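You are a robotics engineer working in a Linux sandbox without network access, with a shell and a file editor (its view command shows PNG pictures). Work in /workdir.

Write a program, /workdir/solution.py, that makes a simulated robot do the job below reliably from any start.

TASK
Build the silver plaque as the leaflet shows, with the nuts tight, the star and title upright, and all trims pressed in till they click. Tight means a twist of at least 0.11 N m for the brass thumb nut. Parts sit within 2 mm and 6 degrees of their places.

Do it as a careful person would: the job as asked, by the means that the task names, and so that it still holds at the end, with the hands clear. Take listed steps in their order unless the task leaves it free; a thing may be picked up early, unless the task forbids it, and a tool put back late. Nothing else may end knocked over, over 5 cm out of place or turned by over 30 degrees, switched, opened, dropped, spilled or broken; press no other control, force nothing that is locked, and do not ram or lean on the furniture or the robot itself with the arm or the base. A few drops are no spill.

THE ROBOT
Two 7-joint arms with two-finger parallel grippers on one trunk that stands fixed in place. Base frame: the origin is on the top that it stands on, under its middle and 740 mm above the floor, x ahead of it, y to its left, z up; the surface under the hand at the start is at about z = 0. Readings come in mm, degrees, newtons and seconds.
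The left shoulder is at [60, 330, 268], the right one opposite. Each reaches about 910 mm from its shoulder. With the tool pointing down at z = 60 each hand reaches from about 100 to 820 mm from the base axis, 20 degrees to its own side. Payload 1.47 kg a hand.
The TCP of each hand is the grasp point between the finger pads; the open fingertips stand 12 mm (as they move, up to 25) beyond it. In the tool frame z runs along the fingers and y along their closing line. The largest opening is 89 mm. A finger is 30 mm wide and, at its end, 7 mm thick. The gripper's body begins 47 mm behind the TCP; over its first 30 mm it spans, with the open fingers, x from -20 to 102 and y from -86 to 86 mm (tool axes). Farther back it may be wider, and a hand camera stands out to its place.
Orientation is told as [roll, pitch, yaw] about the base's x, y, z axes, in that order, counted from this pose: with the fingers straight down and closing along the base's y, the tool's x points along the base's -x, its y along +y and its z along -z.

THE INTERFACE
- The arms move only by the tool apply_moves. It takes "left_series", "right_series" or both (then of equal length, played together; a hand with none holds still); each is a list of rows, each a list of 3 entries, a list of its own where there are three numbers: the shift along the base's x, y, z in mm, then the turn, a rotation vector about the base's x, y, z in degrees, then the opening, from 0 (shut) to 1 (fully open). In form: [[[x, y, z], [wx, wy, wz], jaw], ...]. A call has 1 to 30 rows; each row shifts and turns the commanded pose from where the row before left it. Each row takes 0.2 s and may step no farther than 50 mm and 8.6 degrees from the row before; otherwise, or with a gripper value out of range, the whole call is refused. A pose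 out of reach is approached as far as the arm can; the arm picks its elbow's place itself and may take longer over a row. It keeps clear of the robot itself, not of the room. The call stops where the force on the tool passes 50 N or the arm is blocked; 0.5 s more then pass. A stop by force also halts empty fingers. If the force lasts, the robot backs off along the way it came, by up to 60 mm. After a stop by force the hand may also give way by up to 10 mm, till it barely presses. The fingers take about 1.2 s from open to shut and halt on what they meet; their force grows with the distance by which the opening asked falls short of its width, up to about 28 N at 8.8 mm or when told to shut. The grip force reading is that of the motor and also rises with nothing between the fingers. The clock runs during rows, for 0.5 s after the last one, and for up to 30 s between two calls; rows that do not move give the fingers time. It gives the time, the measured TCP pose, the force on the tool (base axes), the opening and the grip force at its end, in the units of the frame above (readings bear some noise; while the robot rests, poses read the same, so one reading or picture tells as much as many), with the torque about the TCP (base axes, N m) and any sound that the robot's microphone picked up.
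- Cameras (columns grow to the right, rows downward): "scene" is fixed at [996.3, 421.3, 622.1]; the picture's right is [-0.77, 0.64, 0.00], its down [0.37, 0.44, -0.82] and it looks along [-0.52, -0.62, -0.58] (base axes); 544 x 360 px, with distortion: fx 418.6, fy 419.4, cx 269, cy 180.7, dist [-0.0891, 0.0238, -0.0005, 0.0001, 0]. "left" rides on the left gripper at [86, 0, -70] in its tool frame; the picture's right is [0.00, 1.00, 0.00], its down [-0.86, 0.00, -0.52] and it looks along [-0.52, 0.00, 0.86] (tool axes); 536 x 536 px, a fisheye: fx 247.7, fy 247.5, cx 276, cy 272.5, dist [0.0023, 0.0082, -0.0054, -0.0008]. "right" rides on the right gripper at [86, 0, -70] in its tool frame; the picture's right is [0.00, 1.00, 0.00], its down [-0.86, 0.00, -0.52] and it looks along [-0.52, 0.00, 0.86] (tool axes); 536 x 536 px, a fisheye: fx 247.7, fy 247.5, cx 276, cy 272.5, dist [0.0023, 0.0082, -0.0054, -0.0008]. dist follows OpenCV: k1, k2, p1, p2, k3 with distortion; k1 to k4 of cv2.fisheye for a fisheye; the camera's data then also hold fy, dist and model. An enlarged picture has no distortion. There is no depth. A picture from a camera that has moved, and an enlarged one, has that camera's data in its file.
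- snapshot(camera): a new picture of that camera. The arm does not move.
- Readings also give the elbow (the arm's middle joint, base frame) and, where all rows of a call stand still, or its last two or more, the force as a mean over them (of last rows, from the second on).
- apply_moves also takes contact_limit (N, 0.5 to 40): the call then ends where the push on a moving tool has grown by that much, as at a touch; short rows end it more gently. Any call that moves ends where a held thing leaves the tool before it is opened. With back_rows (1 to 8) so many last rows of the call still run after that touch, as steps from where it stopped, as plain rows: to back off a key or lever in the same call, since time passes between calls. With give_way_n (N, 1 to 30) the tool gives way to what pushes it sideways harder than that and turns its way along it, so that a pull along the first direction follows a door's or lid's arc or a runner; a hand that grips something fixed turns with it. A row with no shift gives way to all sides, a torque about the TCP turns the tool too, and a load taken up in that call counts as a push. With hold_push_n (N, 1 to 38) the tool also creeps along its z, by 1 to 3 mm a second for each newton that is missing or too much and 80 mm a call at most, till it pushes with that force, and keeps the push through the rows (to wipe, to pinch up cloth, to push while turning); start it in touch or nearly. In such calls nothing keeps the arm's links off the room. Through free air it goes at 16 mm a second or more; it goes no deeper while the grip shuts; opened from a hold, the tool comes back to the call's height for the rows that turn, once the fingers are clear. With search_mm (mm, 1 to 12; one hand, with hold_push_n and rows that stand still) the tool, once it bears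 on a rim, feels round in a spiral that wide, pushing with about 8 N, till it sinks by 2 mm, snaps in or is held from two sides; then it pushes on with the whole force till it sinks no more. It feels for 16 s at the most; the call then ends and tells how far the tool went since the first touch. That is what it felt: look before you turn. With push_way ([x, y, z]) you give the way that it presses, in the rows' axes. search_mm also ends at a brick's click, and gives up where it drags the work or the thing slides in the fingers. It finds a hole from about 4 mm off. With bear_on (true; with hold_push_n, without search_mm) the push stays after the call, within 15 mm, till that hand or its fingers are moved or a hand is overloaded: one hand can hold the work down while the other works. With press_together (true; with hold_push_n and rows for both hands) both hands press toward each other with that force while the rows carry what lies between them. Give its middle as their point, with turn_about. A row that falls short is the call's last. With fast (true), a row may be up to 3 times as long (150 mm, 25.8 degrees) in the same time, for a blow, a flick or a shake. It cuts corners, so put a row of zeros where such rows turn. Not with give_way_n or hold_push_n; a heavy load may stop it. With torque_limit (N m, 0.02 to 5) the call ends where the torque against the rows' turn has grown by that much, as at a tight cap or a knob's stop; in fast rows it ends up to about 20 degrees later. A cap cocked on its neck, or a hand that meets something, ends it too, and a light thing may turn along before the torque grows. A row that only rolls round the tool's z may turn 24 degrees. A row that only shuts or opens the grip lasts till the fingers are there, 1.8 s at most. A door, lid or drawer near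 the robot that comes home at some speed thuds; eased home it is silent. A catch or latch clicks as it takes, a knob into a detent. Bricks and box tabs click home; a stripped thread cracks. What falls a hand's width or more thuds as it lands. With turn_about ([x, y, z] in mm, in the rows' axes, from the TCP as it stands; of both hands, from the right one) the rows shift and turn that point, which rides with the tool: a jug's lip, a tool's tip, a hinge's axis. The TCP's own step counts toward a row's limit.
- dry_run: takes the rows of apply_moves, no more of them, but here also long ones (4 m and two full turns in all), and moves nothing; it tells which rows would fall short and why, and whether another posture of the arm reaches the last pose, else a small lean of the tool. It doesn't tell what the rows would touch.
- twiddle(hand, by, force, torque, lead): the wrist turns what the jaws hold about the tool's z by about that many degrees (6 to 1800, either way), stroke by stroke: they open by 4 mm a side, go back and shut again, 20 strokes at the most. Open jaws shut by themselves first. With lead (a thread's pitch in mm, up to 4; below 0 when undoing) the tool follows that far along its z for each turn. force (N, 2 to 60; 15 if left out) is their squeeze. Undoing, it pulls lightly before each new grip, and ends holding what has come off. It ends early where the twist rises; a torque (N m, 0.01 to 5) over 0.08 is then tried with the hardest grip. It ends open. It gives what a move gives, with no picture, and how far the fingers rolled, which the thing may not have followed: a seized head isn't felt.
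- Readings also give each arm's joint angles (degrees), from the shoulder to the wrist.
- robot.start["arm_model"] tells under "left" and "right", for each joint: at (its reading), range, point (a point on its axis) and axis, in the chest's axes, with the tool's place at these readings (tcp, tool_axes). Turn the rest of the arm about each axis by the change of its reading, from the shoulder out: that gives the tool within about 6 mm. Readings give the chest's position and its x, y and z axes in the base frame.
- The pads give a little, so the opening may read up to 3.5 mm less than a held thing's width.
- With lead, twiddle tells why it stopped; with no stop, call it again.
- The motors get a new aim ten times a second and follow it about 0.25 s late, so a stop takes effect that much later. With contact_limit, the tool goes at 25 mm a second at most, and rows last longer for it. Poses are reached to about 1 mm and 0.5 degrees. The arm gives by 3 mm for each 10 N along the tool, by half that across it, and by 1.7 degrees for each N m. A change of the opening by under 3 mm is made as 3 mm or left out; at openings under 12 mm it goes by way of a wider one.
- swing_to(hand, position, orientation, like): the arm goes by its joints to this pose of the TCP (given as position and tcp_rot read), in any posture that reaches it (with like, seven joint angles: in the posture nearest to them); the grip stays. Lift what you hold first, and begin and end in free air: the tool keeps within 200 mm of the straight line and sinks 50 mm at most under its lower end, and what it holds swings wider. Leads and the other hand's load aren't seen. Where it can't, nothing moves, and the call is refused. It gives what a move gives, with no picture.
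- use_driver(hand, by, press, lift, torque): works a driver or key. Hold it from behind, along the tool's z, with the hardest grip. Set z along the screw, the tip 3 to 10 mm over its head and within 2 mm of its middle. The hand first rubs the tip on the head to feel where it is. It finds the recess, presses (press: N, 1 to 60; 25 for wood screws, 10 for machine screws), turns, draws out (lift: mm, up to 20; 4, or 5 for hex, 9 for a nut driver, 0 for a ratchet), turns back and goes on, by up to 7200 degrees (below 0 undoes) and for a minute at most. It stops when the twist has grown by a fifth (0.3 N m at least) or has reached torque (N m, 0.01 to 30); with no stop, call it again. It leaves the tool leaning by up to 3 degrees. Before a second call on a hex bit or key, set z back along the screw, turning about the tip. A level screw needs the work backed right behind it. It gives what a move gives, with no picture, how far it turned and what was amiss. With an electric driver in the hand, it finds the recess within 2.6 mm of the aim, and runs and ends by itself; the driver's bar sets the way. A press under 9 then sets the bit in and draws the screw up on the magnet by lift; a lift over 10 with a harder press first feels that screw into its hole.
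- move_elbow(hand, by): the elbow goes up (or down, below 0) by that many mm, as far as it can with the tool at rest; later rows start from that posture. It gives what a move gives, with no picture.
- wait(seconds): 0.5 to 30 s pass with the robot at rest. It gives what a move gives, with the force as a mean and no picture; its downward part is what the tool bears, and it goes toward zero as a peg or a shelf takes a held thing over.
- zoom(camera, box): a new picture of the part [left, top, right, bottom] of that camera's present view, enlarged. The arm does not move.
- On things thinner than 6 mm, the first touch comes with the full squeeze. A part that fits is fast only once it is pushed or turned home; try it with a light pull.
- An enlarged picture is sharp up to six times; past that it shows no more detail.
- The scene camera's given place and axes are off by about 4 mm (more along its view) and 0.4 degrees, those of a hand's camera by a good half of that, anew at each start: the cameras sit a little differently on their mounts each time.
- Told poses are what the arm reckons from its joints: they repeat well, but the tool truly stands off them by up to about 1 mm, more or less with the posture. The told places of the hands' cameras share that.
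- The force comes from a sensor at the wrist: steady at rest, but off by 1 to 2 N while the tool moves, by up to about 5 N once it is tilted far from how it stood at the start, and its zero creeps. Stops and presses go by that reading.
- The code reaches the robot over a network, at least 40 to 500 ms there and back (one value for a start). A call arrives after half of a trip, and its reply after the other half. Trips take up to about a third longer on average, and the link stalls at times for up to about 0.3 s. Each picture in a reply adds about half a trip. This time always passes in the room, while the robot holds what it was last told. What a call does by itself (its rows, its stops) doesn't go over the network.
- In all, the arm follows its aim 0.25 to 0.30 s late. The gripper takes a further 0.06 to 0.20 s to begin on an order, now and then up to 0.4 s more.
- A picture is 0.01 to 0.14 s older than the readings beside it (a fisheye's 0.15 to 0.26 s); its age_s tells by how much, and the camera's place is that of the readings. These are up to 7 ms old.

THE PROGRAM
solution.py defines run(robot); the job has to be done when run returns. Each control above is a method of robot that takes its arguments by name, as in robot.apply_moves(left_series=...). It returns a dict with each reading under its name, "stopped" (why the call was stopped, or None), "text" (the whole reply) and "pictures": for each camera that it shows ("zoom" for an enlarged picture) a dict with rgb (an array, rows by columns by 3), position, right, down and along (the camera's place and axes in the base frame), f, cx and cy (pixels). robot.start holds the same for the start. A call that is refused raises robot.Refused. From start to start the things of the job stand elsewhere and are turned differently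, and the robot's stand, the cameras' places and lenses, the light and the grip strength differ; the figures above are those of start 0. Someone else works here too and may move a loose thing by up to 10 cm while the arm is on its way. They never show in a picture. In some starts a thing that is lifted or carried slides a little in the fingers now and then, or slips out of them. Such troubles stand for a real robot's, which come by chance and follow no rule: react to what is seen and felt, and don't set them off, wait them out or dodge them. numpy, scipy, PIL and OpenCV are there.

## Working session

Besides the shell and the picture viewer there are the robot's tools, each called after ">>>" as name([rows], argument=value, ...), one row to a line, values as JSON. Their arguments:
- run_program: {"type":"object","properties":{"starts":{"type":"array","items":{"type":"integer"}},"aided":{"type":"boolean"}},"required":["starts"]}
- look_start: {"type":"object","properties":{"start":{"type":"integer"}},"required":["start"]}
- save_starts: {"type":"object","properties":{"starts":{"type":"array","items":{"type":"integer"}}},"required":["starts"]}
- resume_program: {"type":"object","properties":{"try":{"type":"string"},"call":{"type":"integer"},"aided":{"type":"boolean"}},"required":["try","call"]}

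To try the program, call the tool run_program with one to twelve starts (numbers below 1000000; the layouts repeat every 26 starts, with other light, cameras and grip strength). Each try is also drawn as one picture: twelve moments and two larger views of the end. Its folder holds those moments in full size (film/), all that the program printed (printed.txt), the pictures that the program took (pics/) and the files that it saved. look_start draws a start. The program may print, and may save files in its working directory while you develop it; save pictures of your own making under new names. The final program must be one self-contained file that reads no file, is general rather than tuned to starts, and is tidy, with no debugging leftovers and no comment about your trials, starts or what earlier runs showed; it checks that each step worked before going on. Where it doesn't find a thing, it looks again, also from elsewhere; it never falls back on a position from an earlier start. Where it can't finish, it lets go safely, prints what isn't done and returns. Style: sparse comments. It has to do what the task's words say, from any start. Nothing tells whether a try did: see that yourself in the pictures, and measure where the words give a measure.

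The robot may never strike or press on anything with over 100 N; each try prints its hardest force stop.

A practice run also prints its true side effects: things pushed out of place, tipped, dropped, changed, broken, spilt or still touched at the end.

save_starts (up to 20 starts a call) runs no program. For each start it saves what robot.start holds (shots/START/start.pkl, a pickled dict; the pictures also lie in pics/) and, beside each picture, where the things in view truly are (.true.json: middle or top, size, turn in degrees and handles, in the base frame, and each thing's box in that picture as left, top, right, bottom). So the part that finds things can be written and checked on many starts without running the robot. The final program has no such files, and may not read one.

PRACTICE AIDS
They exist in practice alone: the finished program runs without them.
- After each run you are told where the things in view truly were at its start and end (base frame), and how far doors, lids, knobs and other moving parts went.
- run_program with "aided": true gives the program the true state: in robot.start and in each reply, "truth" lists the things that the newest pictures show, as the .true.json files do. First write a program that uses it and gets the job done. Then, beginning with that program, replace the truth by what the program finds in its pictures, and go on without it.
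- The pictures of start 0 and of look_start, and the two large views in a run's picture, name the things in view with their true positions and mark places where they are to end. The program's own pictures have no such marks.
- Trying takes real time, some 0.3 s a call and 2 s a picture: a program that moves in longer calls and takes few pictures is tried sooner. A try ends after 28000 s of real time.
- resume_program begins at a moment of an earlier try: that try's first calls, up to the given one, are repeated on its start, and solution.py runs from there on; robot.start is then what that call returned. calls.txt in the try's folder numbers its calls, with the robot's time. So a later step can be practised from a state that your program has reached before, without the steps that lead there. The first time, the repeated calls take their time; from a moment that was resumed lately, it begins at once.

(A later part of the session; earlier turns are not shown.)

```bash
cd /workdir && cat src/f_planning.py src/g_bench.py
```

```text
STEEP = 5.0  # a gap above a thing counts this many times a gap beside it
CORNER = 11.0  # from the middle of a pad to its rounded corner
WRIST_RANGE = 150.0
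PROPPED = 46.0  # the tilt at which a gem rests on its pin and its rim
OFFSETS = {COLLAR: (0, -7, 7), NUT: (0, -5, 5), STAR: (0, -4, 4), TITLE: (0, -6, 6), RED_GEM: (-7, 7), BLUE_GEM: (-10, 10)}


@functools.lru_cache(maxsize=None)
def hand_points(gap):
    """Points spread over the hand, in the tool's frame."""
    wide = [BODY, ((28, 108), (-28, 28), (-100, -49)), ((-56, -25), (-30, 30), (-120, -69)),
            ((-48, 48), (-48, 48), (-230, -130))]
    points = np.concatenate([box(*(np.linspace(a, b, int(abs(b - a) / spacing) + 2) for a, b in spans))
                             for k, spans in enumerate(finger_boxes(gap) + wide)
                             for spacing in [4.5 if k in (0, 1, 3, 4) else 14]])
    corner = np.maximum(np.c_[abs(points[:, 0]) - CORNER, points[:, 2] - tip_reach(gap) + 4], 0)
    shrink = corner * (1 - 4 / np.maximum(norm(corner), 4))[:, None]
    return points - np.c_[np.sign(points[:, 0]) * shrink[:, 0], 0 * shrink[:, 0], shrink[:, 1]]


class Obstacles:
    """The table, the leaflet's side of it, and upright prisms round the given (pose, points)."""

    def __init__(self, things):
        ways = np.array([heading(angle) for angle in range(0, 360, 30)])
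        self.sides = np.array([ways @ turn(UP * bearing(at[:3, 1])).T for at, _ in things])
        points = [carry(*thing) for thing in things]
        self.limits = np.array([(p @ sides.T).max(0) for p, sides in zip(points, self.sides)])
        self.tops = np.array([p[:, 2].max() for p in points])

    def room(self, points):
        free = min((points[:, 0] + 0.27 * points[:, 2] - 295).min(), STEEP * points[:, 2].min())
        low = points[points[:, 2] < self.tops.max() + 5]
        beside = ((low @ self.sides.reshape(-1, 3).T).reshape(-1, *self.limits.shape) - self.limits).max(-1)
        return min(free, np.maximum(beside, STEEP * (low[:, 2:] - self.tops)).min(initial=free))

    def hand_room(self, goal, *gaps):
        return min(self.room(carry(goal, hand_points(round(gap)))) for gap in gaps)


class Grip:
    """A way to hold a part: the tool's pose at the pick, and the part's pose in the tool's frame."""

    def __init__(self, kind, goal, held, width, opening, score=0.0):
        self.kind, self.goal, self.held = kind, goal, held
        self.width, self.opening, self.score = width, opening, score


def grips(arm, kind, at, obstacles, offsets, depths):
    """The grips from straight above that leave room, with the part so far along and so far up the pads."""
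    for angle, width, middle in kind.ways:
        closing = at[:3, :3] @ heading(angle)
        axes, point = tool_axes(bearing(closing) - 90), middle * heading(angle) + UP * kind.hold
        if abs(closing[2]) > 0.2 or arm.strain(pose(at[:3, 3], axes)) > WRIST_RANGE:
            continue
        squared = axes.T @ turn(np.degrees(np.cross(closing, axes[:, 1]))) @ at[:3, :3]
        for offset in offsets:
            options = []
            for depth, spare in itertools.product(depths, (9.0, 5.0)):
                within = np.array([offset, 0, tip_reach(width) - depth])
                goal = pose(carry(at, point) - axes @ within, axes)
                room = obstacles.hand_room(goal, width + spare, width)
                score = min(room, spare / 2 - 0.5) + 0.8 * depth - 0.08 * abs(offset) - (arm.strain(goal) / 130) ** 4
                if room > 0.7:
                    options.append(Grip(kind, goal, pose(within - squared @ point, squared), width, width + spare, score))
                if room > 4:
                    break
            if options:
                yield max(options, key=lambda grip: grip.score)


def righting(grip):
    """The lean that brings the held part nearest to upright with the hand off the floor, and the tilt then left."""
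    tilt = wrap(np.degrees(np.arctan2(grip.held[0, 2], -grip.held[2, 2])) - 30) + 30
    wanted = PROPPED if grip.kind in GEMS and tilt > 62 else 0.0
    part, hand = carry(grip.held, grip.kind.points), hand_points(round(grip.width))
    for lean in np.linspace(np.clip(tilt - wanted, -32, 65), 0, 9):
        up = tool_axes(0, lean)[2]
        if (hand @ up).min() > (part @ up).min() + 1:
            break
    return lean, abs(tilt - lean)


def placings(arm, grip, seat, obstacles):
    """(ease, pose of the tool) for the turns at which the held part can be set on its seat."""
    step = 360 if grip.kind is TITLE else grip.kind.period or 6
    goals = [seat @ flat(0, 0, 0, angle) @ inverse(grip.held) for angle in range(0, 360, step)]
    options = [(obstacles.hand_room(goal, grip.width + 4.5, grip.width), goal)
               for goal in goals if arm.strain(goal) < WRIST_RANGE]
    return [(min(room, 3.5) - (arm.strain(goal) / 130) ** 4, goal) for room, goal in options if room > 0.7]


def overhead(arm, place, height=135.0):
    """The pose at which the camera is straight over that place."""
    axes = tool_axes(90 * arm.sign)
    return pose((*place[:2], height) - axes @ (CAMERA[0, 3], 0, 0), axes)


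def around(points, margin=8.0):
    low, high = points.min(0) - (margin, margin, 0), points.max(0) + (margin, margin, 0)
    return box(*np.linspace(low, high, 3).T)


class Part:
    def __init__(self, kind, at, quality):
        self.kind, self.at, self.quality, self.misses = kind, at, quality, 0


class Bench:
    """What lies where on the table, as the hands' cameras show it."""

    def __init__(self, rig):
        self.left, self.right = rig.left, rig.right
        self.plaque, self.tray, self.sureness = None, None, 0.0
        self.sheets, self.laid, self.loose, self.fitted, self.front = {}, [], [], [], BOARD

    def obstacles(self, without=None):
        things = [(self.tray, loop) for loop in TRAY_LOOPS]
        things += [(self.plaque, points) for points in (oblong(170, 126, BOARD), oblong(134, 90, self.front))]
        things += [(self.plaque, ring(3.2, POST_TOP, 12, *corner)) for corner in CORNERS]
        things += [(self.plaque, ring(2.6, PIN_TOP, 12, WINDOW_X))]
        things += [(self.plaque @ seat, kind.points) for kind, seat in self.fitted]
        things += [(at, sheet.loops[0]) for sheet, at in self.sheets.items()]
        return Obstacles(things + [(part.at, part.kind.points) for part in self.loose if part is not without])

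    def overviews(self, arm):
        """Wide views of the table: from where the hand is, then from other places."""
        if arm.aim[2, 3] < SAFE_HEIGHT:
            arm.travel(upright(arm.aim, 135))
        yield arm.look()
        for x, y in ((470, 300), (470, 50), (540, -100), (420, 400)):
            yield self.overview(arm, x, y * arm.sign)

    @staticmethod
    def overview(arm, x, y):
        arm.travel(overhead(arm, (x, y), 270))
        return arm.look()

    @staticmethod
    def laid_out(view, z):
        return TopView(view, (290, view.place[1] - 400), (700, view.place[1] + 400), z, 2.0)

    def find_tray(self):
        for view in self.overviews(self.left):
            found = self.laid_out(view, 7).outlines(TRAY_LOOPS, "silver")
            if found and found[0][0] > 0.6:
                self.tray = shifted(found[0][1], -UP * 7)
                return
        raise Trouble("the tray is not to be seen")

    def spot_plaque(self, view):
        return [shifted(at, -UP * 16) for _, at in self.laid_out(view, 16).outlines(BOARD_LOOPS, "board", 180)[:2]]

    def fit_plaque(self, arm, rough):
        """Looks closely at the board, and tells whether it is there."""
        arm.travel(overhead(arm, rough[:3, 3]))
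        view = arm.look(carry(rough, around(BOARD_SOLID.points, 14)))
        at, quality = fit([view], BOARD_SOLID, rough, (9, 9, 2, 0, 0, 5), (12, 7, 4, 2, 1, 1), board_edge)
        if quality < 0.5 or abs(at[2, 3]) > 7:
            return False
        turned = [at, at @ flat(0, 0, 0, 180)]
        if self.plaque is not None:
            turned.sort(key=lambda a: abs(wrap(yaw_of(a) - yaw_of(self.plaque))))
        if not self.laid:
            # The middle post stands nearer to the top end.
            this, other = (fit([view], POST_FACE, a, (0.7, 0.7, 0, 0, 0, 0), (1.5, 1, 1))[1] for a in turned)
            self.sureness += this - other
        self.plaque, self.sureness = shifted(turned[int(self.sureness < 0)], -UP * at[2, 3]), abs(self.sureness)
        return True

    def see_plaque(self, arm):
        if self.plaque is not None and self.fit_plaque(arm, self.plaque):
            return
        for view in self.overviews(arm):
            if any(self.fit_plaque(arm, rough) for rough in self.spot_plaque(view)):
                return
        raise Trouble("the plaque back is not to be seen")

    def see_front(self, arm):
        """The plaque's pose by its silver card, which has a little play on the posts."""
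        self.see_plaque(arm)
        seat = self.plaque @ SILVER.seat
        view = arm.look(carry(seat, around(SILVER.face.points)))
        at, quality = fit([view], SILVER.face, seat, (1, 1, 0.3, 0, 0, 1), (3, 2, 1, 1))
        return flat(*at[:2, 3], 0, yaw_of(at)) if quality > 0.55 else self.plaque

    def spot_sheets(self, view, sheets):
        top = self.laid_out(view, CARD_REST + SHEET)
        for sheet in sorted(sheets, key=lambda s: s is MIRROR):
            self.sheets.pop(sheet, None)
            taken = list(self.sheets.values()) * (sheet is MIRROR) + [self.plaque] * bool(self.laid)
            for score, at in top.outlines(sheet.loops, sheet.colour, 90 if sheet is MIRROR else 360):
                if score > 0.55 and all(apart(at, other) > 50 for other in taken):
                    self.sheets[sheet] = shifted(at, -UP * SHEET)
                    break

    def fit_sheet(self, arm, sheet):
        """Looks closely at the sheet, and tells whether it is there."""
        rough = self.sheets[sheet]
        arm.travel(overhead(arm, rough[:3, 3]))
        view = arm.look(carry(rough, around(sheet.face.points, 16)))
        level = flat(*rough[:2, 3], CARD_REST, yaw_of(rough))
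        tries = [fit([view], sheet.face, level, (9, 9, 2, 0, 0, 4), (reach, 5, 3, 2, 1, 1)) for reach in (5, 10)]
        at, quality = max(tries, key=lambda t: t[1])
        free = fit([view], sheet.face, at, (6, 6, 8, 8, 8, 4), (6, 4, 2, 1, 1))
        if free[1] > quality + 0.15:
            at, quality = free
        inside = sheet.face.points + 3 * np.cross(UP, sheet.face.tangents)
        tint = view.sample(view.project(carry(at, inside)), shade(view.rgb / arm.mount.white, sheet.colour)).mean()
        if quality < 0.55 or (tint < 0.4 and sheet.colour in ("brown", "blue", "red")):
            return False
        resting = tilt_of(at) < 1.5 and abs(at[2, 3] - CARD_REST) < 6.5
        self.sheets[sheet] = flat(*at[:2, 3], CARD_REST, yaw_of(at)) if resting else at
        return True

    def see_sheet(self, arm, sheet):
        if sheet in self.sheets and self.fit_sheet(arm, sheet):
            return self.sheets[sheet]
        for view in self.overviews(arm):
            self.spot_sheets(view, [sheet])
            if sheet in self.sheets and self.fit_sheet(arm, sheet):
                return self.sheets[sheet]
        raise Trouble(f"the {sheet.name} is not to be seen")

    def calibrate(self, arm):
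        """Finds how the camera sits on the hand, from views of one card at different rolls of the wrist."""
        sheet = BLUE if arm is self.left else BROWN
        at = self.see_sheet(arm, sheet)
        place, views = at[:3, 3], []
        for yaw, height, over in ((65, 130, 1), (65, 150, 0), (150, 150, 0), (235, 150, 0), (250, 130, 1)):
            axes = tool_axes(yaw * arm.sign)
            arm.travel(pose((*place[:2], height) - axes @ (over * CAMERA[0, 3], 0, 0), axes))
            views.append(arm.look(carry(at, around(sheet.face.points, 12))))
        before = arm.mount.fix
        at, quality = calibrate(views, sheet.face, at, (9, 9, 0.1, 0.1, 0.1, 3), (9, 5, 3, 2, 1, 1))
        if quality < 0.6:
            arm.mount.fix = before
            raise Trouble(f"the views of the {sheet.name} do not agree")
        self.sheets[sheet] = at

    def examine(self, kind, rough):
        """The small part near rough, seen from three sides, or None."""
        arm, reach, views = self.left, 38 if kind.period else 24, []
        yaws = sorted((70, 160, 245), reverse=yaw_of_tool(arm.aim) % 360 > 160)
        for yaw in yaws:
            arm.travel(pose((*rough[:2], max(SAFE_HEIGHT, rough[2] + 85)), tool_axes(yaw)), 36)
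            views.append(arm.look(around(rough[None], reach)))
        at, quality = locate(views, kind, rough)
        return Part(kind, at, quality) if quality > 0.4 else None

    def look_again(self, part):
        self.loose.remove(part)
        found = self.examine(part.kind, carry(part.at, part.kind.middle))
        if found is None or any(apart(found.at, other.at) < 8 for other in self.loose):
            raise Trouble(f"the {part.kind.name} is no longer where it was")
        part.at, part.quality = found.at, found.quality
        self.loose.append(part)

    def wanted(self, kind):
        return kind.count - sum(other is kind for other, _ in self.fitted)

    def missing(self):
        return [kind for kind in KINDS if sum(part.kind is kind for part in self.loose) < self.wanted(kind)]

    def tile(self, x, y, yaw):
        """A view of a piece of the table, and the small parts that show in it."""
        arm = self.left
        arm.travel(pose((x, y, 230), tool_axes(yaw)), 36)
        view = arm.look(around(np.array([[x, y, 10.0]]), 105))
        bare = copy.copy(view)
        bare.hidden = view.hidden.copy()
        bare.hide([carry(self.plaque, box((-85, 85), (-63, 63), (0, BOARD))),
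                   carry(self.plaque, box((-67, 67), (-45, 45), (BOARD, self.front)))]
                  + [carry(self.plaque @ seat, kind.points) for kind, seat in self.fitted]
                  + [carry(at, sheet.loops[0]) for sheet, at in self.sheets.items()])
        return view, TopView(bare, (max(x - 120, 305), y - 130), (x + 120, y + 130), 10).small_parts()

    def on_plaque(self):
        self.see_plaque(self.left)
        view = self.left.look(carry(self.plaque, around(BOARD_SOLID.points, 14)))
        view.hide([carry(self.plaque @ seat, kind.points) for kind, seat in self.fitted])
        middle = self.plaque[:3, 3]
        return [found for found in TopView(view, middle - 105, middle + 105, self.front + 5).small_parts()
                if (abs(carry(inverse(self.plaque), found[2][:3, 3])[:2]) < (85, 63)).all()]

    def take_in(self, sightings, known, kinds):
        """Adds the sighted parts of these kinds; those not known to lie there are looked at closely."""
        places = []
        for kind, _, at in sorted(sightings, key=lambda found: -found[1]):
            if not any(other.covers(there, at[:3, 3]) for other, there in places):
                places.append((kind, at))
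        places = [(kind, at) for kind, at in places if kind in kinds]
        while places:
            kind, at = places.pop(int(np.argmin([apart(at, self.left.aim) for _, at in places])))
            same = [part for part in known + self.loose
                    if part.kind is kind and norm(carry(part.at, kind.middle)[:2] - at[:2, 3]) < 6]
            part = same[0] if same else self.examine(kind, at[:3, 3])
            if part and not any(apart(part.at, other.at) < 8 for other in self.loose):
                self.loose.append(part)

    def survey(self):
        """Finds the small parts: round the tray first, and farther off while any is missing."""
        known, self.loose = self.loose, []
        y = self.tray[1, 3]
        views, found = zip(*(self.tile(*place, 180) for place in
                             ((400, y - 90), (560, y - 90), (560, y + 90), (400, y + 90))))
        tray, quality = fit(views, TRAY_FACE, self.tray, (9, 9, 0, 0, 0, 4), (9, 5, 3, 2, 1.5))
        if quality < 0.25:
            self.find_tray()
            raise Trouble("the tray has moved")
        if apart(tray, self.tray) > 1.5:
            known = []
        self.tray = tray
        self.take_in(sum(found, []), known, [kind for kind in KINDS if self.wanted(kind)])
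        if self.missing():
            self.take_in(self.on_plaque(), [], self.missing())
        for dy, x, yaw in ((-130, 430, 240), (-130, 590, 120), (-330, 590, 120), (-330, 430, 120),
                           (70, 430, 110), (70, 600, 240), (250, 560, 180), (250, 400, 180)):
            if self.missing():
                self.take_in(self.tile(x, y + dy, yaw)[1], [], self.missing())
```

```bash
cd /workdir && cat src/h_job.py
```

```text
class Job:
    def __init__(self, robot):
        self.rig = Rig(robot)
        self.left, self.right = self.rig.left, self.rig.right
        self.bench = Bench(self.rig)
        self.stale, self.clicks = True, 0

    def steps(self):
        """(what is to be done, method, arguments), in the leaflet's order."""
        steps = [("finding the parts", self.find_parts), ("setting the small parts upright", self.tidy_all),
                 ("readying the right hand", self.change_hands)]
        steps += [(sheet.name, self.lay, sheet) for sheet in SHEETS]
        steps += [("parking the right hand", self.park, self.right)]
        steps += [("collar", self.put_collar, flat(*corner, FRONT)) for corner in CORNERS]
        steps += [("nut", self.put_nut, flat(*corner, NUT_BASE)) for corner in CORNERS]
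        return steps + [(kind.name, self.put_trim, kind, seat) for kind, seat in TRIMS]

    def persist(self, name, step, *arguments):
        for _ in range(5):
            try:
                step(*arguments)
                return True
            except Trouble as trouble:
                print(f"{name}: {trouble}")
                self.let_go()
        return False

    def let_go(self):
        """Sets down what the hands hold and lifts them off the work."""
        self.stale = True
        for arm in (self.left, self.right):
            try:
                if arm.load and abs(arm.gap - arm.load.width) < 4:
                    arm.rise()
                    self.put_back(arm)
            except Trouble as trouble:
                print(f"setting down: {trouble}")
            try:
                if arm.aim[2, 3] < SAFE_HEIGHT - 3 or arm.load:
                    self.release(arm, 5)
                    arm.travel(upright(arm.aim, max(SAFE_HEIGHT, arm.aim[2, 3])))
            except Trouble as trouble:
                print(f"backing off: {trouble}")

    def put_back(self, arm):
        arm.travel(shifted(arm.load.goal, UP * 25))
        arm.feel(27, 2.0, 1.5)
        self.release(arm, 6)

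    def park(self, arm):
        y = -600 if arm is self.right else 420
        arm.travel(pose((450, y, 270), tool_axes(90 * arm.sign)))

    def find_parts(self):
        bench, left = self.bench, self.left
        if not bench.sheets:
            bench.spot_sheets(bench.overview(self.right, 470, -300), SHEETS)
        self.park(self.right)
        if bench.tray is None:
            bench.find_tray()
        left.opening = 36
        bench.see_plaque(left)
        bench.calibrate(left)
        bench.see_plaque(left)
        self.refresh()

    def change_hands(self):
        self.park(self.left)
        self.right.opening = 50
        self.bench.calibrate(self.right)

    def refresh(self):
        if self.stale:
            self.bench.survey()
            self.stale = False

    # Picking up and setting down

    @staticmethod
    def take(arm, grip, above):
        """Feels its way down round the part from that far above, grips it and lifts it."""
        hover = shifted(grip.goal, UP * above)
        arm.go(hover, step=15)
        arm.settle(hover, 0.6)
        met = arm.feel(above, 3.5, 2.5)
        if met and arm.at[2, 3] > grip.goal[2, 3] + 1.5:
            raise Trouble(f"the fingers met something over the {grip.kind.name}")
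        if met:
            arm.feel(-1.0)
        grip.held[:3, 3] += arm.off(grip.goal)[0] @ grip.goal[:3, :3] * (1, 0, 1)
        arm.grip(grip.width - 7)
        if not -3.5 < arm.gap - grip.width < 2.5:
            raise Trouble(f"the fingers missed the {grip.kind.name}")
        arm.load = grip
        arm.rise()

    @staticmethod
    def release(arm, spare):
        arm.load = None
        arm.grip(min(arm.gap + spare, 89))
        arm.rise()

    def confirm(self, part, grip):
        """Looks at the part from above the grip, and tells whether it still lies as it was thought to."""
        arm, kind = self.left, part.kind
        arm.travel(shifted(grip.goal, UP * 45), grip.opening)
        view = tinted(arm.look(around(carry(part.at, kind.points), 14)), kind.colour, part.at[:3, 3])
        at, quality = fit([view], kind.solid, part.at, (1.5, 1.5, 0, 0, 0, 2 * bool(kind.period)), (3, 2, 1, 1),
                          tinted_edge)
        return apart(at, part.at) < 2 and (quality + coverage([view], kind, at)) / 2 > min(0.5, part.quality - 0.15)

    def pick(self, part, plan):
        """Picks the part up by the best grip that plan gives for it, if there is one."""
        grip = max(plan(part), key=lambda g: g.score, default=None)
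        if grip and not self.confirm(part, grip):
            self.bench.look_again(part)
            grip = max(plan(part), key=lambda g: g.score, default=None)
            if grip:
                self.left.travel(shifted(grip.goal, UP * 45), grip.opening)
        if grip:
            part.misses += 1
            top = carry(part.at, part.kind.points)[:, 2].max()
            self.take(self.left, grip, top + 5 + tip_reach(grip.width) - grip.goal[2, 3])
            self.bench.loose.remove(part)
        return grip

    def check_held(self, arm, grip):
        """Takes in by a look how the part sits in the fingers."""
        kind = grip.kind
        if kind in SHEETS:
            view = arm.look(carry(arm.at @ grip.held, around(kind.face.points))).riding()
            tries = [fit([view], kind.face, grip.held, (2, 1, 0.7, 1, 1, 1), (3, 2, 1, 1)),
                     fit([view], kind.face, grip.held, (8, 2, 4, 3, 10, 3), (9, 6, 3, 2, 1, 1))]
        else:
            middle = carry(grip.held, kind.middle)
            view = tinted(arm.look(carry(arm.at, around(middle[None], 34))).riding(), kind.colour, middle)
            tries = [fit([view], kind.solid, grip.held, loose, reaches, tinted_edge) for loose, reaches in (
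                ((1.5, 0.3, 0, 0, 0, 2 * (kind is STAR)), (3, 2, 1, 1)),
                ((6, 0.3, 3, 0, 12, 3 * (kind is STAR)), (7, 4, 2, 1, 1)))]
        held, quality = max(tries[0], (tries[1][0], tries[1][1] - 0.12), key=lambda t: t[1])
        if quality > 0.4:
            grip.held = held

    def next_yaw(self, kind, at):
        """The yaw that the hand needs for the next pick of a part that lies so, or None if it has a choice."""
        if kind is TITLE:
            return yaw_of(at) - yaw_of(self.bench.plaque) + 90
        return bearing(at[:3, 2]) + 180 if tilt_of(at) > 35 else None

    def set_down(self, grip):
        """Sets the held part on a free spot of the tray, as near to upright as the hand can lean."""
        arm, kind, bench = self.left, grip.kind, self.bench
        lean, obstacles, options = righting(grip)[0], bench.obstacles(), []
        spots = carry(bench.tray, box(np.arange(-65, 130, 15), np.arange(-85, 86, 17), [TRAY]))
        margin = min(norm(kind.points[:, :2]).max(), 20)
        spots = [(obstacles.room(spot + ring(margin, 4, 12)), spot) for spot in spots]
        for yaw in range(70, 126, 18) if lean > 35 else range(45, 270, 20):
            axes = tool_axes(yaw, lean)
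            lies = pose(axes=axes) @ grip.held
            under = (*carry(lies, kind.middle)[:2], carry(lies, kind.points)[:, 2].min())
            for space, spot in spots:
                goal, then = pose(spot - under, axes), self.next_yaw(kind, lies)
                if space > 10 and (then is None or abs(wrap(then - arm.middle(spot))) < 100):
                    room = obstacles.hand_room(goal, grip.width + 8)
                    if room > 2 and arm.strain(goal) < WRIST_RANGE:
                        options.append((min(room, 5) + space / 4 - apart(goal, arm.aim) / 100
                                        - abs(wrap(yaw - yaw_of_tool(arm.aim))) / 200, goal))
        if not options:
            raise Trouble(f"there is no free spot for the {kind.name}")
        goal = max(options, key=lambda option: option[0])[1]
        arm.travel(shifted(goal, UP * 22))
        arm.feel(16, 3.5, 3.0)
        if arm.at[2, 3] > goal[2, 3] + 2:
            arm.feel(10, 2.0, 0.8)
        part = Part(kind, arm.at @ grip.held, 0.0)
        self.release(arm, 8)
        bench.loose.append(part)
        return part

    def tidy_grips(self, part):
        for grip in grips(self.left, part.kind, part.at, self.bench.obstacles(part),
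                          (-CORNER, -6, 0, 6, CORNER), (4.0, 2.5, 1.0, -0.3)):
            # A part with a flat underside falls upright by itself from a slant.
            slant = max(0, righting(grip)[1] - 24 * (part.kind.foot is None))
            grip.score -= slant / 8 + abs((part.at[:3, :3].T @ grip.goal[:3, 1])[2]) * 10
            yield grip

    def tidy(self, part):
        """Lifts a part that lies badly and sets it down better; tells whether it could be gripped."""
        grip = self.pick(part, self.tidy_grips)
        if grip:
            self.bench.look_again(self.set_down(grip))
        return bool(grip)

    def tidy_all(self):
        self.refresh()
        for _ in range(16):
            tilted = [part for part in self.bench.loose if tilt_of(part.at) > 5 and part.misses < 2]
            if not any(self.tidy(part) for part in sorted(tilted, key=lambda p: apart(p.at, self.left.aim))):
                break

    def fetch(self, kind, seat):
        """Picks up a part of that kind so that it can be set on the seat."""
        bench, arm = self.bench, self.left

        def plan(part):
            if tilt_of(part.at) > 5:
                return
            obstacles, eases = bench.obstacles(part), {}
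            for grip in grips(arm, kind, part.at, obstacles, OFFSETS[kind], (4.0, 2.5, 1.0)):
                key = tuple(grip.held[:3, 3].round()) + (tuple(grip.held[:2, 0].round()) if kind.period else ())
                if key not in eases:
                    options = placings(arm, grip, bench.plaque @ seat, obstacles)
                    eases[key] = max((ease for ease, _ in options), default=None)
                if eases[key] is not None:
                    grip.score += 1.5 * eases[key] - 0.3 * abs(grip.held[0, 3]) * (kind is NUT)
                    yield grip

        self.refresh()
        for _ in range(5):
            parts = [part for part in bench.loose if part.kind is kind]
            parts.sort(key=lambda p: 3 * p.misses - 10 * min(p.quality, 0.6) - max((g.score for g in plan(p)), default=-9))
            if not parts:
                raise Trouble(f"no {kind.name} is to be seen")
            grip = self.pick(parts[0], plan)
            if grip:
                return grip
            if not any(self.tidy(part) for part in parts) and not self.make_room(parts[0]):
                break
        raise Trouble(f"the {kind.name} lies where it cannot be gripped")

    def make_room(self, part):
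        near = [other for other in self.bench.loose if other is not part and apart(other.at, part.at) < 45]
        return any(self.tidy(other) for other in sorted(near, key=lambda other: apart(other.at, part.at)))

    # Fitting

    def insert(self, arm, grip, goal, rim, sink):
        """Lowers the held part to goal. It meets a post or a hole at the height rim, and has to sink on from there."""
        bottom = carry(goal, grip.held[:3, 3])[2]
        hover = shifted(goal, UP * (rim - bottom + 2.5))
        arm.go(shifted(hover, UP * 8), hover, step=8)
        arm.settle(hover, 0.35, grip.held[:3, 3])

        def sunk():
            return rim - carry(arm.at, grip.held[:3, 3])[2]

        if arm.feel(8.5) and sunk() < sink:
            arm.search(3.5)
        if sunk() < sink:
            raise Trouble(f"the {grip.kind.name} does not go in")
        if sunk() > 4 and arm.at[2, 3] > goal[2, 3] + 1:
            arm.feel(arm.at[2, 3] - goal[2, 3] + 1, 3.0, 2.0)

    @staticmethod
    def touch(arm, point, yaw, above, opening=0.0):
        """How far over the point the fingertips meet something."""
        goal = pose(point + UP * tip_reach(opening), tool_axes(yaw))
        arm.travel(shifted(goal, UP * above), opening)
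        arm.feel(above + 4, 2.0, 1.8)
        return arm.at[2, 3] - goal[2, 3]

    def square_yaw(self, arm, turned):
        """A yaw that is turned by so much against the plaque, or by half a turn more."""
        middle = arm.middle(self.bench.plaque[:3, 3])
        return middle + wrap(yaw_of(self.bench.plaque) + turned - middle, 180)

    def lay(self, sheet):
        """Lays the sheet on the stack and pats it, on its ends too if it lies high."""
        arm, bench = self.right, self.bench
        if sheet in bench.laid:
            bench.see_plaque(arm)
        else:
            self.drop_in(sheet)
        for k, x in enumerate((0, 0) if sheet is MIRROR else (-22, 58, -56, -22)):
            point = carry(bench.plaque @ sheet.seat, (x, 0, sheet.loops[0][0, 2]))
            high = self.touch(arm, point, self.square_yaw(arm, 90), POST_TOP + 8 - point[2], 20 * (sheet is MIRROR))
            if high > 2:
                arm.press(8)
            arm.rise()
            if k == 0 and high < 2:
                break
        if high < -2.5:
            bench.laid.remove(sheet)
        if not -2.5 <= high <= 2:
            raise Trouble(f"the {sheet.name} is {high:.1f} mm off its height")

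    def drop_in(self, sheet):
        """Takes the sheet by its edges and lets it down over its posts."""
        arm, bench = self.right, self.bench
        at = bench.see_sheet(arm, sheet)
        helds = [inverse(flat(0, 0, 0, yaw) @ pose((sheet.grip, 0, 0.9 + tip_reach(sheet.width)), tool_axes(side)))
                 for yaw in range(0, 360, 90 if sheet is MIRROR else 360) for side in (90, -90)]
        seats = [sheet.seat @ flat(0, 0, 0, yaw) for yaw in range(0, 360, 90 if sheet is MIRROR else 360)]

        def strain(held, seat):
            return max(arm.strain(a @ inverse(held)) for a in (at, bench.plaque @ seat))

        held, seat = min(itertools.product(helds, seats), key=lambda pair: strain(*pair))
        grip = Grip(sheet, at @ inverse(held), held, sheet.width, sheet.width + 8)
        arm.travel(shifted(grip.goal, UP * 35), grip.opening)
        self.take(arm, grip, 10)
        del bench.sheets[sheet]
        bench.see_plaque(arm)
        rim = PIN_TOP if sheet is MIRROR else POST_TOP
        arm.travel(shifted(bench.plaque @ seat @ inverse(held), UP * (POST_TOP + 30 - seat[2, 3])))
        self.check_held(arm, grip)
        self.insert(arm, grip, bench.plaque @ seat @ inverse(grip.held), rim, 3.5)
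        bench.laid.append(sheet)
        bench.front = max(bench.front, seat[2, 3] + SHEET)
        self.release(arm, 6)

    def bring(self, kind, seat, rim, sink, yaw=90.0):
        """Fetches a small part and lowers it onto its seat, with the hand as near to that yaw as room allows."""
        arm, bench = self.left, self.bench
        grip = self.fetch(kind, seat)
        if kind is TITLE or kind in GEMS:
            place = bench.see_front(arm) @ seat
        else:
            bench.see_plaque(arm)
            place = bench.plaque @ seat

        def best(yaw):
            options = placings(arm, grip, place, bench.obstacles())
            if not options or -grip.held[2, 2] < np.cos(np.radians(4 if kind is NUT else 12)):
                raise Trouble(f"the {kind.name} has shifted in the fingers")
            return max(options, key=lambda o: o[0] - abs(wrap(yaw_of_tool(o[1]) - yaw)) / 100)[1]

        arm.travel(shifted(best(yaw), UP * (POST_TOP + 20 - seat[2, 3])))
        self.check_held(arm, grip)
        self.insert(arm, grip, best(yaw_of_tool(arm.aim)), rim, sink)
        return grip

    def has(self, kind, seat):
        return any(other is kind and at is seat for other, at in self.bench.fitted)

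    def forget(self, seat):
        self.bench.fitted = [(kind, at) for kind, at in self.bench.fitted if at is not seat]

    def put_collar(self, seat):
        arm, bench = self.left, self.bench
        if self.has(COLLAR, seat):
            bench.see_plaque(arm)
        else:
            self.bring(COLLAR, seat, POST_TOP, 3.5)
            bench.fitted.append((COLLAR, seat))
            self.release(arm, 6)
        high = self.touch(arm, carry(bench.plaque @ seat, UP * COLLAR.height), yaw_of_tool(arm.aim), 12, 9.5)
        if high > 2:
            arm.press(10)
        arm.rise()
        if high < -2.5:
            self.forget(seat)
        if abs(high) > 2.5:
            raise Trouble(f"the collar is {high:.1f} mm off its height")

    def sweep(self, seat):
        """The first and the last yaw of a stroke over that post."""
        arm, place = self.left, carry(self.bench.plaque @ seat, UP * 28)
        yaws = list(arm.middle(place) + np.arange(140, -141, -10))
        obstacles = self.bench.obstacles()
        free = list(itertools.takewhile(
            lambda yaw: obstacles.hand_room(pose(place + UP * 20, tool_axes(yaw)), 24) > 5, yaws[6:]))
        return yaws[0], free[-1] if free else yaws[6]

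    def put_nut(self, seat):
        arm, bench = self.left, self.bench
        if self.has(NUT, seat):
            bench.see_plaque(arm)
        else:
            self.start_nut(seat)
        high = self.touch(arm, carry(bench.plaque @ seat, UP * NUT.height), self.sweep(seat)[0], 16)
        arm.rise(8)
        if high < -2.5:
            self.forget(seat)
            raise Trouble("the nut is not on its post")
        self.screw_down(seat, max(high, 0))
        bench.see_plaque(arm)
        high = self.touch(arm, carry(bench.plaque @ seat, UP * NUT.height), 90, 10)
        arm.rise()
        if abs(high) > 2:
            raise Trouble(f"the nut is {high:.1f} mm off its height")

    def start_nut(self, seat):
        """Sets a nut on its post and gives it a first turn about its own axis."""
        arm = self.left
        first, last = self.sweep(seat)
        grip = self.bring(NUT, shifted(seat, UP * (NUT_LEAD - NUT_BASE)), POST_TOP, 1.2, first - 10)
        self.bench.fitted.append((NUT, seat))
        arm.load = None
        centre = inverse(pose(grip.held[:3, 3]))
        base, now = carry(arm.aim, grip.held[:3, 3]) - UP * 1.2, first + wrap(yaw_of_tool(arm.aim) - first + 150) - 150
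        goals = [pose(base, tool_axes(yaw)) @ centre for yaw in np.arange(now, max(last, now - 200), -8)]
        arm.play(arm.rows(goals), goals[-1], torque_limit=0.15)
        self.release(arm, 7)

    def screw_down(self, seat, high):
        """Turns the nut down from that height over its seat, stroke by stroke, until it is tight."""
        arm, width = self.left, NUT.ways[0][1]
        first, last = self.sweep(seat)
        count = int(np.ceil((first - last) / 23))
        angle, lead = (first - last) / count, (first - last) / 360

        def start():
            return pose(carry(self.bench.plaque @ seat, UP * (max(high, 0) + 3.5 + tip_reach(width))), tool_axes(first))

        arm.travel(shifted(start(), UP * 16), width + 7)
        arm.settle(shifted(start(), UP * 16), 0.35)
        if arm.feel(16, 4, 2.5):
            raise Trouble("the fingers do not get round the nut")
        for _ in range(int(4000 / (first - last))):
            shut, sink = width - 3, np.clip(high, 0, lead)
            rows = [arm.row(opening=shut), arm.row(-1.6 * UP, opening=shut)]
            rows += [arm.row(by=-angle * UP, opening=shut)] * count
            rows += [arm.row(), arm.row((1.6 - sink) * UP)] + [arm.row(by=angle * UP)] * count
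            high -= lead
            if arm.play(rows, start(), torque_limit=0.11) or high < -2:
                arm.grip(width + 7)
                arm.go(pose(start()[:3, 3], tool_axes(yaw_of_tool(arm.aim))), start())
                tight = self.clinch(arm)
                arm.grip(width + 7)
                if tight:
                    return arm.rise()
                arm.go(pose(start()[:3, 3], tool_axes(yaw_of_tool(arm.aim))), start())
        raise Trouble("the nut does not get tight")

    @staticmethod
    def clinch(arm):
        """Turns slowly with the hardest grip, pushing so that the plaque stays; tells whether the twist held twice."""
        arm.grip(0)
        stops = 0
        for _ in range(7):
            rows = [arm.row(-2.5 * UP)] + [arm.row(by=-2 * UP)] * 8 + [arm.row(2.5 * UP)]
            stopped = arm.play(rows, torque_limit=0.17)
            stops = stops + 1 if stopped and "torque" in stopped else 0
            if stops == 2:
                return True
        return False

    def put_trim(self, kind, seat):
        arm, bench = self.left, self.bench
        if not self.has(kind, seat):
            self.clicks = self.rig.clicks
            self.bring(kind, seat, PIN_TOP if kind is STAR else FRONT + kind.depth, 2.5)
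            bench.fitted.append((kind, seat))
            self.release(arm, 4.5)
        place = self.check_trim(kind, seat)
        yaw = self.square_yaw(arm, 90 if kind is TITLE else 0)
        high = self.touch(arm, carry(place, UP * kind.height), yaw, 12)
        if high < 3:
            arm.press(42, lambda: self.rig.clicks > self.clicks)
        arm.rise()
        if self.rig.clicks == self.clicks:
            high = self.touch(arm, carry(place, UP * kind.height), yaw, 8)
            arm.rise()
            if high > 1:
                raise Trouble(f"the {kind.name} has not gone home")
            print(f"{kind.name}: it is down, but no click was heard")

    def check_trim(self, kind, seat):
        """The trim's place, after a look that shows it there."""
        arm, bench = self.left, self.bench
        place = bench.see_front(arm) @ seat
        view = tinted(arm.look(around(carry(place, kind.points), 14)), kind.colour, place[:3, 3])
        at, quality = fit([view], kind.solid, place, (1, 1, 0, 0, 0, 5 * bool(kind.period)), (3, 2, 1, 1), tinted_edge)
        if quality < 0.3:
            self.forget(seat)
            raise Trouble(f"the {kind.name} is not in its place")
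        return place


def run(robot):
    job = Job(robot)
    steps = job.steps()
    while steps and job.persist(*steps[0]):
        steps.pop(0)
    job.persist("parking the left hand", job.park, job.left)
    print("Not done: " + ", ".join(step[0] for step in steps) if steps else "The plaque is built.")
```

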